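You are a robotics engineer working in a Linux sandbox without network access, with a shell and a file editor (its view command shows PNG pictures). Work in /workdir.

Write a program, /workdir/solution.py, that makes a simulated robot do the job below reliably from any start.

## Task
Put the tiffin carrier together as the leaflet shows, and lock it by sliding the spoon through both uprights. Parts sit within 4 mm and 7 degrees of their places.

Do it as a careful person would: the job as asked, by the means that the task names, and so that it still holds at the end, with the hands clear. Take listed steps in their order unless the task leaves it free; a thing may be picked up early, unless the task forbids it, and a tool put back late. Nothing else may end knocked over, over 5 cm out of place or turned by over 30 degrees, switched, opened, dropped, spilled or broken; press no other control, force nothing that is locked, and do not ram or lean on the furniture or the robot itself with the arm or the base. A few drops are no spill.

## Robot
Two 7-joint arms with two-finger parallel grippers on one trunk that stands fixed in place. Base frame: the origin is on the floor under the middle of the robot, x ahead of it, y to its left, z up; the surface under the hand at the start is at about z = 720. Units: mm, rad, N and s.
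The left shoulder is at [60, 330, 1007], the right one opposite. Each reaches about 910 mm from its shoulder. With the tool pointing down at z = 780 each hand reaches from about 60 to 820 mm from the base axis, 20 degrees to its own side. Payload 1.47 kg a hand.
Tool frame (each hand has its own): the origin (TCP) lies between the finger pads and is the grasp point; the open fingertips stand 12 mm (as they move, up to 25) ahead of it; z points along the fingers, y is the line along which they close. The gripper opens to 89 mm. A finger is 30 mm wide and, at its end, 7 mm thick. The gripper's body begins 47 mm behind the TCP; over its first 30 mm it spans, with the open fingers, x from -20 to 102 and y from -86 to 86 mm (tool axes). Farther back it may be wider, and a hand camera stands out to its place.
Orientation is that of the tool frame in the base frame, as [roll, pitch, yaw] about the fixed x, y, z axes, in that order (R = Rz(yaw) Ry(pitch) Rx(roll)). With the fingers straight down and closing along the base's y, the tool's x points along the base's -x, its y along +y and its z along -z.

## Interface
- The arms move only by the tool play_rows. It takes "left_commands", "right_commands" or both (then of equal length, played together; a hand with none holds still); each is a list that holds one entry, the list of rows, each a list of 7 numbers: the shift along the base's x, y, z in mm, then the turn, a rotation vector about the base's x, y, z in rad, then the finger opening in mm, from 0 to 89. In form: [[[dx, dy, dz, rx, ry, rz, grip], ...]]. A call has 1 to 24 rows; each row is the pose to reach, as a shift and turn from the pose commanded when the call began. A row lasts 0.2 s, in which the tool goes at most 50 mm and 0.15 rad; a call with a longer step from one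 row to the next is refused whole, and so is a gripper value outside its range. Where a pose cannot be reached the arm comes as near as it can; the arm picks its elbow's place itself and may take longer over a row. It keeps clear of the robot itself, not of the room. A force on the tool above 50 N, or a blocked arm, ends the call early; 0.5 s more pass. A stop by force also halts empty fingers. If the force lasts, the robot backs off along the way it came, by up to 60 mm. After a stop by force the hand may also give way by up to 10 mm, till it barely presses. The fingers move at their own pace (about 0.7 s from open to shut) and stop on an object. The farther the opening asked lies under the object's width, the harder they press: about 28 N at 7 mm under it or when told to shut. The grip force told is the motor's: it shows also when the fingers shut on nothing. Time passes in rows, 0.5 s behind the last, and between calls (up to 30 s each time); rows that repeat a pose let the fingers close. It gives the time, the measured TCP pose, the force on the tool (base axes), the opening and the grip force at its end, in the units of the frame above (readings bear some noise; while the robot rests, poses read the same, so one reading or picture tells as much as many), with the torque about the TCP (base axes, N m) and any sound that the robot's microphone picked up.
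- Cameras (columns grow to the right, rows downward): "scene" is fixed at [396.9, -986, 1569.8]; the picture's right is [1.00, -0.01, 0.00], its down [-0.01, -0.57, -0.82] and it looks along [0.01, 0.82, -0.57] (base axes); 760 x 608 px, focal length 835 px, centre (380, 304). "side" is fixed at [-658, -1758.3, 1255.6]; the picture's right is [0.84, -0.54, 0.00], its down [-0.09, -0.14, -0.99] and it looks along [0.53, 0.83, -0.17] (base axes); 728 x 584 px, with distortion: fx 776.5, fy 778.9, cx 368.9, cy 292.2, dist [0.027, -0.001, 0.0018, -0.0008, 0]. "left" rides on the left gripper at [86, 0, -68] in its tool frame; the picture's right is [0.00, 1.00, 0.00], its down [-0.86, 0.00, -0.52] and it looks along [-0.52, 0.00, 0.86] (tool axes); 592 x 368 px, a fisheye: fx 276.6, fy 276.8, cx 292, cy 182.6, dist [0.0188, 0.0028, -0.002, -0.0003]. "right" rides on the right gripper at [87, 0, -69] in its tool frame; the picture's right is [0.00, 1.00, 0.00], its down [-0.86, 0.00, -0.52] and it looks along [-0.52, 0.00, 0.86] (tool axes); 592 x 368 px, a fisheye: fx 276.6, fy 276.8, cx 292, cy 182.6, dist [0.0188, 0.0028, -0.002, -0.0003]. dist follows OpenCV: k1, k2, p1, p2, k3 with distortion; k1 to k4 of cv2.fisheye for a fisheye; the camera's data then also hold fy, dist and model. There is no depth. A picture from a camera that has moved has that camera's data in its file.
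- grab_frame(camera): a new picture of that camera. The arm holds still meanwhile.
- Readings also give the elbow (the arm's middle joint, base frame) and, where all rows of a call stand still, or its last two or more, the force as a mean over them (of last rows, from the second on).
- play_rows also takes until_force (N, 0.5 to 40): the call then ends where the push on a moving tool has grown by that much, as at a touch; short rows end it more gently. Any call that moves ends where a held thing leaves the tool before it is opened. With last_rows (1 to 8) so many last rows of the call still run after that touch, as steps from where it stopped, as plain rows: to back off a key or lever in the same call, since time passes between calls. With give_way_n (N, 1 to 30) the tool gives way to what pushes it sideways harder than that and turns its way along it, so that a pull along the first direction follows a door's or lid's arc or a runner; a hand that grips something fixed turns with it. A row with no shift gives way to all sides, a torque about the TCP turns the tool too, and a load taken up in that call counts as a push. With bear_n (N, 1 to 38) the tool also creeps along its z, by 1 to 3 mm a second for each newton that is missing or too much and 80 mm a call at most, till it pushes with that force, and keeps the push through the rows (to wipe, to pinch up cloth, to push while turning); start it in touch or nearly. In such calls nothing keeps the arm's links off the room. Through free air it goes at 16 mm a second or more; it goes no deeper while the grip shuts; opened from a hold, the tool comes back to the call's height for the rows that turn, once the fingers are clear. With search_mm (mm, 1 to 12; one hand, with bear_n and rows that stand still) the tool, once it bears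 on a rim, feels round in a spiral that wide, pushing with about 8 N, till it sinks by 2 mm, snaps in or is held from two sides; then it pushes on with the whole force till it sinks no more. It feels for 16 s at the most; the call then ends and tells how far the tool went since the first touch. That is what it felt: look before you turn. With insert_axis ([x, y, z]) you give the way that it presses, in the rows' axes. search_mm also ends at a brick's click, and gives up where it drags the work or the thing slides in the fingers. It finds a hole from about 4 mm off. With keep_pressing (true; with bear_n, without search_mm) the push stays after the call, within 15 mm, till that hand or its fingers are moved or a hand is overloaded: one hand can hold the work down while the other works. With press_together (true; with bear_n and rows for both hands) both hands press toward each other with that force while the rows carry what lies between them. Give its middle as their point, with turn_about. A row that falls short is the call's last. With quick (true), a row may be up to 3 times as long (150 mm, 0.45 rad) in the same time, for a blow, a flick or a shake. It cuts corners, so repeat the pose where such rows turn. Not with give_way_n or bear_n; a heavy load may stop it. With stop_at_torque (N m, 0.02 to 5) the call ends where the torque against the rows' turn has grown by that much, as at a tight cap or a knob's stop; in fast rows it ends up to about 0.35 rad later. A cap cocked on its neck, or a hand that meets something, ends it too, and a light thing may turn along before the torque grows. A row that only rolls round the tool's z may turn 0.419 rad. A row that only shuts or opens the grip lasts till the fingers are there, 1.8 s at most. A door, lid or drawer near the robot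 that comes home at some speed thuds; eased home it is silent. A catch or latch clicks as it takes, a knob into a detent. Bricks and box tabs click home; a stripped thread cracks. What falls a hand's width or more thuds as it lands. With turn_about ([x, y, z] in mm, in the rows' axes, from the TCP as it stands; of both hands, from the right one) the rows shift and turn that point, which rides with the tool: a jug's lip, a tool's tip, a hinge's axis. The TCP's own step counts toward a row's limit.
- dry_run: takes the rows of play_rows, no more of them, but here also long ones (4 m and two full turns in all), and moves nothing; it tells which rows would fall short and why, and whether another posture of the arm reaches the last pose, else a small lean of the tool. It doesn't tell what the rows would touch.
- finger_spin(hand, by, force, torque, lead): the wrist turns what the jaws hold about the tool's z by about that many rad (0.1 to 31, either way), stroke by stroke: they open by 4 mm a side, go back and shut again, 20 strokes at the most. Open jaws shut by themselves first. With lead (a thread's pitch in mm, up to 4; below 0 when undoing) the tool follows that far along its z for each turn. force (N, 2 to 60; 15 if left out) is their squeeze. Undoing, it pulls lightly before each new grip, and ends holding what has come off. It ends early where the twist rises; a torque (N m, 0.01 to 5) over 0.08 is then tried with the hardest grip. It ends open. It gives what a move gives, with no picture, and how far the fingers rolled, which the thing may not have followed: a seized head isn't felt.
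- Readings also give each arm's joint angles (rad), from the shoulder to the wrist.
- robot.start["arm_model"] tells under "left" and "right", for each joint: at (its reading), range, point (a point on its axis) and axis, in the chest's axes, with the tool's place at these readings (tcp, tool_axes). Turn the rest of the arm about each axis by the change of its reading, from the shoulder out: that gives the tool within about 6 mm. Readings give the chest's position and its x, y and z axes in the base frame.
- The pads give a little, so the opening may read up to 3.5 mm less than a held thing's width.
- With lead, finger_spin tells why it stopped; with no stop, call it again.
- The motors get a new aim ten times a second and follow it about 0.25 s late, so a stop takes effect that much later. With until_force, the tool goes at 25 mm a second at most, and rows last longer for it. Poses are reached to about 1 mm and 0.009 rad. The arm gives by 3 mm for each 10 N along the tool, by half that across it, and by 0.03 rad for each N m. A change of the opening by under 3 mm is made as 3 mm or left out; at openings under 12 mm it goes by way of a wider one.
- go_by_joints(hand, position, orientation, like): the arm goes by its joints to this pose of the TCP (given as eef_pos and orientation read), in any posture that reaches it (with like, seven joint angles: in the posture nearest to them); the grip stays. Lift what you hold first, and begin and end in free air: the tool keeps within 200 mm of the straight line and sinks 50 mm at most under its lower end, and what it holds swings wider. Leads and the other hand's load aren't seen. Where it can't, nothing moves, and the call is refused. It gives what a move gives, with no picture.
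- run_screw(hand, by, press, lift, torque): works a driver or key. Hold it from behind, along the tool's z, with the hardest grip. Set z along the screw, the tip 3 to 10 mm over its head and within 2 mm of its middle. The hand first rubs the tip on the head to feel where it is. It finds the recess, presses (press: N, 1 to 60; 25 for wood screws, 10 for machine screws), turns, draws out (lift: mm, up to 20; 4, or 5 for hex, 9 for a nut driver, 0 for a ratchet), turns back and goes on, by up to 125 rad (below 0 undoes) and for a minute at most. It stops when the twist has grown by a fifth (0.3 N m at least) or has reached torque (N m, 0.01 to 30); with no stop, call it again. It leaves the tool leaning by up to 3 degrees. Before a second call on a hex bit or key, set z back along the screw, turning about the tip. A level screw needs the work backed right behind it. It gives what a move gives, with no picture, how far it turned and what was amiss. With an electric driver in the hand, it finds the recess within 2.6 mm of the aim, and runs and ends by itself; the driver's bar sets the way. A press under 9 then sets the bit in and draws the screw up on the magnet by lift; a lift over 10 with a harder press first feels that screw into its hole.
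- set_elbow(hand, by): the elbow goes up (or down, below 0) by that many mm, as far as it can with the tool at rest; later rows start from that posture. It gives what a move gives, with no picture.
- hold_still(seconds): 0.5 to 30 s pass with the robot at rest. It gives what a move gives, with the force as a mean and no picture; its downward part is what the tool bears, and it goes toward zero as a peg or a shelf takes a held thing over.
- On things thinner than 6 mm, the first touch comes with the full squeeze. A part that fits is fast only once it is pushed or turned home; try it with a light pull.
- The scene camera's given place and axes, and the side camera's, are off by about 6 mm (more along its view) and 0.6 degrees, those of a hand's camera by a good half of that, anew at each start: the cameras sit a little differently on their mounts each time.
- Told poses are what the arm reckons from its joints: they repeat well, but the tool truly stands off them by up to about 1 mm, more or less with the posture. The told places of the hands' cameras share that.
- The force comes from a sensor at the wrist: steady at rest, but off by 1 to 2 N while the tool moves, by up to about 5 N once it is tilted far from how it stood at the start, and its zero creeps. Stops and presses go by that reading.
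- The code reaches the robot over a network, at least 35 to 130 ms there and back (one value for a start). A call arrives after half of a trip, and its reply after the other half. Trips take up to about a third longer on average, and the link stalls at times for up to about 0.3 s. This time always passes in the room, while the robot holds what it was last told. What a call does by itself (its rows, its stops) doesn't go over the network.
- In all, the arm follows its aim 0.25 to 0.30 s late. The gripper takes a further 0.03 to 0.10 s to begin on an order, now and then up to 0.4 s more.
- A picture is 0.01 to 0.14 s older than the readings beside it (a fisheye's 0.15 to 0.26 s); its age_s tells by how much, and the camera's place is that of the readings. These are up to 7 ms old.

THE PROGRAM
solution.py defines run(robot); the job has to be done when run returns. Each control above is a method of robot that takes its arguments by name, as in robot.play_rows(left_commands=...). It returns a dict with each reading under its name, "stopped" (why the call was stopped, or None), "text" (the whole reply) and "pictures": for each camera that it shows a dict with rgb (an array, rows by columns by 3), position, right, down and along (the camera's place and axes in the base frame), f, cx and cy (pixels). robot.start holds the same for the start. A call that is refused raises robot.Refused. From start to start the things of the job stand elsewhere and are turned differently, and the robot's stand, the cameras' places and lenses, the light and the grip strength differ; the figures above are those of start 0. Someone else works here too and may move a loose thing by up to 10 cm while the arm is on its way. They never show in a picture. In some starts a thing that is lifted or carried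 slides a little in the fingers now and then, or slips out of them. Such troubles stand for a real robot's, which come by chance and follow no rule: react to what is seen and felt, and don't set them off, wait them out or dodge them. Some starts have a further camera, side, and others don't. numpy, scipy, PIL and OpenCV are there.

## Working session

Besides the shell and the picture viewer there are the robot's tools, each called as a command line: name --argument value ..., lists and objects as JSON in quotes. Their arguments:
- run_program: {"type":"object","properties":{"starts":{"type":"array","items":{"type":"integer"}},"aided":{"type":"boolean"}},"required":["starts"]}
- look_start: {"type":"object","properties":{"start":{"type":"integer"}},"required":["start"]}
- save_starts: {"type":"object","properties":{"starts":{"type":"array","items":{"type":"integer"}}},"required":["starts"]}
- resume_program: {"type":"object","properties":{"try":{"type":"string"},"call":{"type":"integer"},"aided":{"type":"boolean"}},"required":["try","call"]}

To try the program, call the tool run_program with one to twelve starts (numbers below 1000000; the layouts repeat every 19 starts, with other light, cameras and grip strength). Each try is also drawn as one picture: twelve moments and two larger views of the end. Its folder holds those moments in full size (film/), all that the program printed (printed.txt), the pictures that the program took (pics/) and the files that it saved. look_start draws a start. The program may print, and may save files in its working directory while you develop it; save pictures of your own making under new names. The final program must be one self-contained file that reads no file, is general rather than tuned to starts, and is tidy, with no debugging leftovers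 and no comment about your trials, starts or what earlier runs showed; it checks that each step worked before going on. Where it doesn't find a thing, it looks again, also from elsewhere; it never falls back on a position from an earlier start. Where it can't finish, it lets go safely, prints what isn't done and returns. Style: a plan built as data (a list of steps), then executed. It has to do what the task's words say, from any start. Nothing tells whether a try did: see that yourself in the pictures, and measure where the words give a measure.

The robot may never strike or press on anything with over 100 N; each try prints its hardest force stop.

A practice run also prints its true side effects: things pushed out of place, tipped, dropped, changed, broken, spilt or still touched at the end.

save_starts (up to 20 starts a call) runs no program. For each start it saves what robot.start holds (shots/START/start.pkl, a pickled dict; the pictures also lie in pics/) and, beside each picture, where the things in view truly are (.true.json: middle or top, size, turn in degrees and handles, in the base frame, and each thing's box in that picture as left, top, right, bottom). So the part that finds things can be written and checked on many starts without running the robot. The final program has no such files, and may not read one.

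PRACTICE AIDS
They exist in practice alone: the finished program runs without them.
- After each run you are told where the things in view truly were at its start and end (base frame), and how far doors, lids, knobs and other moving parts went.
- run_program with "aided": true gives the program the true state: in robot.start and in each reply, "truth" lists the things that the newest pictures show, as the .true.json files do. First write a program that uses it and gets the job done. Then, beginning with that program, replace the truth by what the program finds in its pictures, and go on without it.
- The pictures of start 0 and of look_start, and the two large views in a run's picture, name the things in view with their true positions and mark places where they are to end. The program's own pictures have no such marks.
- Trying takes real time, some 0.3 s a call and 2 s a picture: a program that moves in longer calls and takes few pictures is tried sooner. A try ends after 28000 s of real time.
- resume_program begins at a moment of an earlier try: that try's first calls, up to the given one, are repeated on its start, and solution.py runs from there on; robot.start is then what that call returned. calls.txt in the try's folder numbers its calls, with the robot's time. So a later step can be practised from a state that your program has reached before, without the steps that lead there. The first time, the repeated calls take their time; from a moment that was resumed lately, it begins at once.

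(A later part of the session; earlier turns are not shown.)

```bash
cd /workdir && cat src/e_job.py; cat dev/hook.py
```

```text
# ---------------------------------------------------------------- the job

@dataclass
class Step:
    """Bring a part home along a straight way. Places are in the frame's axes."""
    part: str
    home: tuple                         # of the part's origin
    way: tuple                          # from there outward
    clear: float                        # how far out the part is clear of the carrier
    gates: tuple                        # how far out it has to slip onto, between or into the uprights
    seated: bool = True                 # whether it comes to rest against something

    def legs(self):
        """(how far out the leg ends, whether it passes a gate) for each leg of the way in."""
        legs = [leg for gate in self.gates for leg in ((gate + 5, False), (gate - 13, True))]
        return legs + [(7, False)] * (self.seated and legs[-1][0] > 20)


PLAN = [
    Step("deep tin", (0, 0, 3.5), (0, 0, 1), 207, (148,)),
    Step("medium tin", (0, 0, 59.6), (0, 0, 1), 151, (102,)),
    Step("shallow tin", (0, 0, 105.7), (0, 0, 1), 105, (66,)),
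    Step("lid", (0, 0, 141.6), (0, 0, 1), 69, (53,)),
    Step("handle", (0, 0, 150.2), (0, 0, 1), 60, (27,)),
    Step("spoon", (17.9, 0, HOLE_Z), (1, 0, 0), 165, (137, 18), seated=False),
]

SURVEY = {"left": [(400, 430, 3.9), (520, 330, 2.1), (480, 130, 5.1)],      # x, y and yaw of the tool
          "right": [(400, -300, 2.4), (520, -200, 4.2), (480, 0, 1.2)]}
WORKSPACE = (200, 950, -480, 720)
ATTEMPTS = 7
SLIDES = [((x, 0, z), pivot) for pivot in (0, -0.15, 0.15, -0.3, 0.3)       # in the fingers, for the tool's axes
          for x, z in ((0, 0), (0, 7), (-7, 0), (7, 0), (0, 14))]
CONVINCING = 0.37                       # the least merit of a fit that is believed


class Job:
    def __init__(self, robot):
        self.hands = [Hand(robot, name) for name in ("left", "right")]
        self.hand = self.hands[0]       # the one at work
        self.loose = make_parts()       # by name; a part leaves when it is home
        self.frame = self.loose.pop("frame")
        self.carrier = replace(self.frame, name="carrier")      # the frame with all that is on it
        self.retreat = None             # the way out, while the load is engaged with the carrier

    def use(self, hand):
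        for other in self.hands:
            if other is not hand:
                other.park()
        self.hand = hand

    def others(self, part):
        """The things on the table besides the part and the load."""
        return [thing for thing in (self.carrier, *self.loose.values())
                if thing is not part and thing is not self.hand.held and thing.pose is not None]

    def blockers(self, part):
        things = [(thing.shape, thing.pose) for thing in self.others(part)]
        return lambda view: view.own + things + (view.load if part is not self.hand.held else [])

    # ------------------------------------------------------------ looking

    def tour(self, shift=(0, 0, 0)):
        """Pictures of the whole table, by hand."""
        views = {}
        for hand in self.hands:
            self.use(hand)
            hand.grip, views[hand] = 89, []
            for place in np.add(SURVEY[hand.name], shift):
                hand.travel(pointing_down((*place[:2], TABLE + 340), place[2]))
                views[hand].append(hand.picture())
        return views

    def survey(self):
        """Calibrate the cameras and find all parts."""
        things, views = [self.carrier, *self.loose.values()], self.tour()
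        for hand in self.hands:
            calibrate(hand, views[hand], [], (10, 7, 5, 3, 2, 1.5, 1, 1))
        for thing in things:
            self.spot(thing, sum(views.values(), []), WORKSPACE)
        sightings = [(thing.shape, thing.pose, self.blockers(thing)) for thing in things if thing.pose is not None]
        for hand in self.hands:
            calibrate(hand, views[hand], sightings, (2, 1.5, 1, 1, 1))
        for thing in things:
            if not self.spot(thing, sum(views.values(), [])):
                self.hunt(thing)

    def spot(self, part, views, region=None):
        """Update the part's pose from the views, searching the region if one is given."""
        blockers = self.blockers(part)
        fits = [] if part.pose is None else [fit(part.shape, part.pose, views, blockers, ON_TABLE)]
        if region:
            fits += [f for height in part.lies_at for f in search(part, TABLE + height, views, blockers, region)]
        best = max((f for f in fits if f.seen > 35), key=lambda f: f.merit, default=None)
        if best is None or best.merit < CONVINCING:
            return False
        before = best.pose if part.pose is None else part.pose
        part.pose = min(part.twins(best.pose), key=lambda T: norm(difference(T, before)[3:]))
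        return True

    def hunt(self, part):
        """Search the whole table for the part, each time from other places."""
        for shift in ((-40, 50, 0.3), (40, -50, -0.3)):
            if self.spot(part, sum(self.tour(shift).values(), []), WORKSPACE):
                return
        raise Stuck(f"the {part.name} cannot be found")

    def around(self, part, reach=130):
        x, y = part.pose[:2, 3]
        return x - reach, x + reach, y - reach, y + reach

    def vantages(self, part, near):
        """The tool poses to the two sides of near from which the part shows best; the better one first."""
        hand, blockers, across = self.hand, self.blockers(part), level((0, 0, 0), yaw_of(near))

        def worth(tool):
            camera = Camera(hand, tool)
            eye = camera.pose[:3, 3]
            own_eye = apply(inv(part.pose), eye)
            points, tangents, weights, _ = part.shape.outline(own_eye)
            weights = weights * camera.sees(apply(part.pose, points), blockers(camera))
            weights *= norm(np.cross(tangents, unit(own_eye - points)), axis=1) / norm(own_eye - points, axis=1)
            return min(weights[points[:, 0] > 0].sum(), weights[points[:, 0] < 0].sum()) / (1 + hand.strain(tool) / 20)

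        centre = pose(part.pose[:3, 3], rotvec(near))
        best = [max((hand.aloft(pose(apply(across, np.array([x, side * y, 0]))) @ centre)
                     for x in (-50, 10, 70) for y in (60, 110, 160)), key=worth) for side in (-1, 1)]
        return sorted(best, key=worth, reverse=True)

    def study(self, part, near):
        """Pictures of the part from both sides of near."""
        views = []
        for tool in sorted(self.vantages(part, near), key=lambda T: gap(T, self.hand.aim)):
            self.hand.travel(tool)
            views.append(self.look())
        return views

    def look(self):
        """A picture; it also tells how the load sits in the fingers."""
        hand = self.hand
        view, part = hand.picture(), hand.held
        if part:
            expected, blockers = view.tool @ hand.hold, self.blockers(part)
            best = fit(part.shape, expected, [view], blockers, SNUG, (2, 1.5, 1, 1))
            for slide, pivot in SLIDES:
                start = view.tool @ pose(slide, (0, pivot, 0)) @ hand.hold
                other = fit(part.shape, start, [view], blockers, LOOSE, (7, 5, 3, 2, 1.5, 1, 1))
                if other.merit > best.merit + 0.03 and other.seen > 35:
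                    best = other
                if best.merit > max(hand.hold_merit - 0.1, 0.45):
                    break
            if best.merit < CONVINCING:
                raise Setback(f"the {part.name} cannot be made out in the fingers")
            hand.hold, hand.hold_merit = inv(view.tool) @ best.pose, best.merit
            view.load = [(part.shape, best.pose)]
        return view

    # ------------------------------------------------------------ choosing

    def crowding(self, part, tools):
        """What it costs that the open hand comes near other things at these tool poses."""
        body = hand_shape(part.opening, camera=True)
        points = np.vstack([apply(thing.pose, thing.bulk) for thing in self.others(part)])
        room = min(body.clearance(apply(inv(T), points[norm(points - T[:3, 3], axis=1) < 240])) for T in tools)
        return np.inf if room < 1 else max(16 - room, 0) ** 2 / 12

    def homes(self, step):
        """The turns about the frame's axis at which the step can be done."""
        return max(self.frame.twins(np.eye(4)), self.loose[step.part].twins(np.eye(4)), key=len)

    def place(self, step, turn, out):
        return self.carrier.pose @ turn @ level(np.add(step.home, np.multiply(step.way, out)))

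    def best_way_in(self, step, hand, hold):
        """(cost, turn) of the easiest way to bring the part home with this hold."""
        best = np.inf, None
        for turn in self.homes(step):
            tools = [self.place(step, turn, out) @ inv(hold) for out in np.linspace(0, step.clear, 4)]
            cost = max(map(hand.strain, tools))
            if cost < best[0]:
                cost += self.crowding(self.loose[step.part], tools)
                best = min(best, (cost, turn), key=lambda option: option[0])
        return best

    def choose_grasp(self, step):
        """The best hand, grasp and part's twin. If none can finish the step, the best that lifts the part."""
        part, options = self.loose[step.part], []
        for hand, grasp in itertools.product(self.hands, part.grasps):
            onward = None
            for twin in part.twins(np.eye(4)):
                tools = [raised(part.pose @ twin @ grasp.closing, height) for height in (0, 35, 70, 140, 210)]
                cost = grasp.cost + max(map(hand.strain, tools[:3])) + (hand is not self.hand)
                if cost < np.inf:
                    if onward is None:
                        onward = min(self.best_way_in(step, hand, inv(grasp.carrying))[0], 100)
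                    options.append((cost + onward + self.crowding(part, tools), hand, grasp, twin))
        for cost, hand, grasp, twin in sorted(options, key=lambda option: option[0])[:12]:
            closing = part.pose @ twin @ grasp.closing
            if cost < np.inf:
                self.use(hand)
                if hand.can_follow([hand.aloft(hand.aim), hand.aloft(closing), closing]):
                    return grasp, twin
        raise Stuck(f"the {part.name} cannot be reached")

    # ------------------------------------------------------------ handling

    def pick(self, step):
        part = self.loose[step.part]
        grasp, twin = self.choose_grasp(step)
        hand, planned = self.hand, part.pose

        def closing():
            return part.pose @ twin @ grasp.closing

        hand.grip = part.opening
        hand.travel(closing())
        hand.feel_to(hand.within_reach(raised(closing(), 65)))
        if not self.spot(part, [self.look()], self.around(part)):
            self.find(part)
            raise Setback(f"the {part.name} was not where it had been")
        if gap(part.pose, planned) > 12 or norm(difference(part.pose, planned)[3:]) > 0.2:
            raise Setback(f"the {part.name} has been moved")
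        hand.feel_to(raised(closing(), 50))
        hand.feel_to(closing(), touch=4)
        if not self.spot(part, [self.look()]) or gap(closing(), hand.tool) > 5:
            raise Setback(f"the {part.name} is not between the fingers")
        hand.go(closing())
        hand.set_grip(0)
        if not part.width[0] < hand.opening < part.width[1]:
            raise Setback(f"the fingers have not closed on the {part.name}")
        hand.held, hand.hold, hand.hold_merit = part, inv(hand.tool) @ part.pose @ twin, 1.0
        hand.hold = inv(grasp.carrying) @ grasp.closing @ hand.hold
        hand.go(raised(hand.aim, 25), step=10)
        self.look()

    def find(self, part):
        """Look for a part around where it was last, then everywhere."""
        if not self.spot(part, self.study(part, self.hand.aim), self.around(part, 250)):
            self.hunt(part)

    def insert(self, step):
        hand, part, carrier = self.hand, self.hand.held, self.carrier
        views = []
        for _ in range(3):
            cost, turn = self.best_way_in(step, hand, hand.hold)
            if cost == np.inf:
                self.set_aside(step)
                raise Setback(f"the {part.name} has to be taken anew")
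            if views and gap(carrier.pose, expected) < 10:
                break
            expected, views = carrier.pose, self.study(carrier, self.place(step, turn, step.clear) @ inv(hand.hold))
            if not (self.spot(carrier, views[-1:], self.around(carrier)) and self.spot(carrier, views)):
                self.set_aside(step)
                self.find(carrier)
                raise Setback("the carrier was not where it had been")

        def tool(out):
            return self.place(step, turn, out) @ inv(hand.hold)

        self.align(views)
        hand.travel(tool(step.clear))
        hand.feel_to(tool(step.clear))
        out, engaged = step.clear, False
        self.retreat = self.place(step, turn, step.clear)
        for end, gate in step.legs():
            views.append(self.look())
            self.check_carrier(views[-1])
            if not engaged:
                self.align(views)
            hand.feel_to(tool(out), step=2, touch=4)
            if gate:
                before, engaged = hand.force(), True
                hand.feel_to(tool(end), step=1.5, touch=3)
                if (hand.force() - before) @ (self.place(step, turn, 0)[:3, :3] @ step.way) > 1.0:
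                    raise Setback(f"the {part.name} has met an upright")
            else:
                hand.feel_to(tool(end), touch=4)
            out = end
        self.check_carrier(self.look())
        hand.feel_to(tool(out), step=2, touch=4)
        touched = not hand.go(tool(-4 if step.seated else 0), step=1, touch=3)
        short = apply(inv(self.place(step, turn, 0)), (hand.tool @ hand.hold)[:3, 3]) @ step.way
        if touched and short > 2.5:
            raise Setback(f"the {part.name} has stopped {short:.0f} mm short")
        self.let_go()

    def align(self, views):
        """Refine the carrier's pose by the frame's own edges."""
        carrier, blockers = self.carrier, self.blockers(self.carrier)
        stack = [(carrier.shape, carrier.pose)]
        carrier.pose = fit(self.frame.shape, carrier.pose, views, lambda view: blockers(view) + stack,
                           ON_TABLE, (1.5, 1, 1, 1)).pose

    def check_carrier(self, view):
        carrier = self.carrier
        seen = fit(carrier.shape, carrier.pose, [view], self.blockers(carrier), (3, 3, 0.02, 1e-4, 1e-4, 0.01))
        if seen.seen > 35 and (seen.score < 0.3 or gap(seen.pose, carrier.pose) > 4):
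            raise Setback("the carrier has moved")

    def let_go(self):
        hand, part = self.hand, self.hand.held
        part.pose, hand.held, self.retreat = hand.tool @ hand.hold, None, None
        hand.set_grip(part.opening)
        hand.feel_to(raised(hand.aim, 35))
        hand.go(hand.aloft(hand.aim), step=25)

    def set_aside(self, step):
        raise Stuck("no room")

    def is_home(self, step):
        """Whether pictures show the part at its place on the carrier."""
        part = self.loose[step.part]
        views = self.study(self.carrier, self.hand.aim)
        self.spot(self.carrier, views)
        self.align(views)
        home = min((self.place(step, turn, 0) for turn in self.homes(step)),
                   key=lambda T: norm(difference(T, part.pose)[3:]))
        seen = fit(part.shape, home, views, self.blockers(part), LOOSE, (2, 1.5, 1, 1, 1))
        error = difference(seen.pose, home)
        return seen.merit > CONVINCING and norm(error[:3]) < 3.5 and norm(error[3:]) < 0.09

    def back_off(self):
        hand = self.hand
        if hand.held and self.retreat is not None:
            hand.go(pose(self.retreat[:3, 3] - (hand.aim @ hand.hold)[:3, 3]) @ hand.aim, touch=10)
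        elif not hand.held and hand.grip < 20:
            hand.set_grip(36)
        self.retreat = None
        hand.go(hand.aloft(hand.aim), step=20)

    def carry_out(self, step):
        part = self.loose[step.part]
        for _ in range(ATTEMPTS):
            try:
                if not self.hand.held:
                    self.pick(step)
                self.insert(step)
                if self.is_home(step):
                    return self.add_to_carrier(step)
                print(f"The {part.name} is not at its place.")
            except Setback as setback:
                print(f"Setback: {setback}.")
                self.back_off()
        raise Stuck(f"the {part.name} would not go home")

    def add_to_carrier(self, step):
        part, carrier, height = self.loose.pop(step.part), self.carrier, step.home[2]
        if step.seated:
            plan = [(z + height, marks) for z, marks in part.plan[:1]] if part.round_plan else carrier.plan
            self.carrier = replace(carrier, shape=carrier.shape.joined(part.shape, height), plan=plan)


def run(robot):
    job, left = Job(robot), list(PLAN)
    try:
        job.survey()
        while left:
            job.carry_out(left[0])
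            print(f"The {left.pop(0).part} is in place.")
    except (Stuck, Setback, robot.Refused) as reason:
        print(f"Stopping: {reason}. Not done: {', '.join(step.part for step in left)}.")
    job.use(None)


# ======== debug hook (dev builds only)
import pickle as _pk, time as _tm, traceback as _tb
_LOG=[]; _S={'t':0,'job':None,'truth':None,'n':0}
def _f(a,n=1): return '['+' '.join('%.*f'%(n,v) for v in a)+']'
def _say(*a): _LOG.append(('say','%d %.0fs '%(_S['n'],_S['t'])+' '.join(map(str,a))))
_print=print
def print(*a): _print(*a); _say('PRINT',*a)
def _true(name):
    key={'carrier':'frame'}.get(name,name).split()[0]
    for t in _S['truth'] or []:
        if key in t['name']: return t
def _err(part,T):
    t=_true(part.name)
    if not t: return ''
    c=apply(T,np.array([0,0,{'spoon':-1.6,'lid':13,'handle':36.3,'carrier':99,'deep tin':31,'medium tin':26,'shallow tin':21}[part.name]]))
    return 'err %s yaw %.1f tilt %.1f/%s'%(_f(c-t['centre']),np.degrees(wrap(yaw_of(T)-np.radians(t['yaw']),part.period or 1e-9)),np.degrees(tilt_of(T)),t['tilt'])
class _Robot:
    def __init__(s,r): s.r=r; s.start=r.start; s.Refused=r.Refused
    def __getattr__(s,n):
        def call(**k):
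            _S['n']+=1
            try: r=getattr(s.r,n)(**k)
            except s.Refused as e: _say('REFUSED',n,e); raise
            _S['t']=r.get('time',_S['t'])
            if n=='grab_frame': _S['truth']=r.get('truth')
            if n=='dry_run' and 'short' in r['text']: _say('dry',r['text'][:200])
            if n in('play_rows','hold_still'):
                h=_S['job'].hand.name if _S['job'] and _S['job'].hand else 'left'
                extra=[l for l in r['text'].split('\n') if l and not l.startswith(('time','left_','right_','chest','left joints','right joints'))]
                if r['stopped'] or extra or n=='hold_still': _say(n,r['stopped'],extra,_f(r[h+'_eef_pos']),'F',_f(r[h+'_wrist_force'],2),'w',r[h+'_grip_width'])
            return r
        return call
_picture=Hand.picture
def _pic(s):
    v=_picture(s); j=_S['job']; v.index=sum(e[0]=='view' for e in _LOG)
    _LOG.append(('view',dict(i=v.index,hand=s.name,tool=v.tool,mount=s.mount,opening=s.opening,held=s.held and s.held.name,hold=s.hold,truth=_S['truth'],jpg=cv2.imencode('.png',v.rgb)[1],loose={k:p.pose for k,p in j.loose.items()},carrier=j.carrier.pose)))
    return v
Hand.picture=_pic
_fit=fit
def fit(shape,start,views,*a,**k):
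    f=_fit(shape,start,views,*a,**k); _S.setdefault('fits',[]).append(f); return f
def _wrap(name,after):
    old=getattr(Job,name)
    def new(s,*a,**k):
        _S['fits']=[]
        try: r=old(s,*a,**k)
        except Setback:
            _say(name,'raised',['%.2f/%.2f/%d'%(f.score,f.key_score,f.seen) for f in _S['fits'][-3:]]); raise
        after(s,r,*a,**k); return r
    setattr(Job,name,new)
def _best(): return ' '.join('%.2f/%.2f/%d'%(f.score,f.key_score,f.seen) for f in sorted(_S['fits'],key=lambda f:-f.merit)[:2])
_wrap('spot',lambda s,r,p,views,region=None:_say('spot',p.name,[v.index for v in views],r,_best(),*((_f(p.pose[:3,3]),'%.1f'%np.degrees(yaw_of(p.pose)),_err(p,p.pose)) if p.pose is not None else ())))
_wrap('look',lambda s,v:s.hand.held and _say('hold',v.index,s.hand.held.name,'n',len(_S['fits']),_best(),_f(s.hand.hold[:3,3]),_f(np.degrees(rotvec(pose(turn=(np.pi,0,0))@s.hand.hold))),'w',s.hand.opening,_err(s.hand.held,v.tool@s.hand.hold)))
_wrap('align',lambda s,r,views:_say('align',_best(),_f(s.carrier.pose[:2,3]),'%.1f'%np.degrees(yaw_of(s.carrier.pose)),_err(s.carrier,s.carrier.pose)))
_wrap('check_carrier',lambda s,r,v:_say('check',v.index,_best(),_f(difference(_S['fits'][-1].pose,s.carrier.pose)[:2])))
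_wrap('is_home',lambda s,r,st:_say('home',st.part,r,'%.2f/%.2f'%(_S['fits'][-1].score,_S['fits'][-1].key_score),_f((inv(s.carrier.pose)@_S['fits'][-1].pose)[:3,3]),'tilt %.1f'%np.degrees(tilt_of(_S['fits'][-1].pose)),_err(s.loose[st.part],_S['fits'][-1].pose)))
_wrap('choose_grasp',lambda s,r,st:_say('=== grasp',st.part,s.hand.name,_f(r[0].closing[:3,3]),_f(r[0].closing[:3,2],2),'twin %.0f'%np.degrees(yaw_of(r[1]))))
_let=Job.let_go
def _let_go(s): _say('let go',_f((inv(s.carrier.pose)@s.hand.tool@s.hand.hold)[:3,3])); _let(s)
Job.let_go=_let_go
_init=Job.__init__
def _new(s,r): _init(s,r); _S['job']=s
Job.__init__=_new
_run=run
def run(robot):
    try: _run(_Robot(robot))
    except Exception: print(_tb.format_exc())
    finally:
        open('log.txt','w').write('\n'.join(e[1] for e in _LOG if e[0]=='say')+'\n')
        _pk.dump(({k:v for k,v in robot.start.items()},[e[1] for e in _LOG if e[0]=='view']),open('views.pkl','wb'))
```

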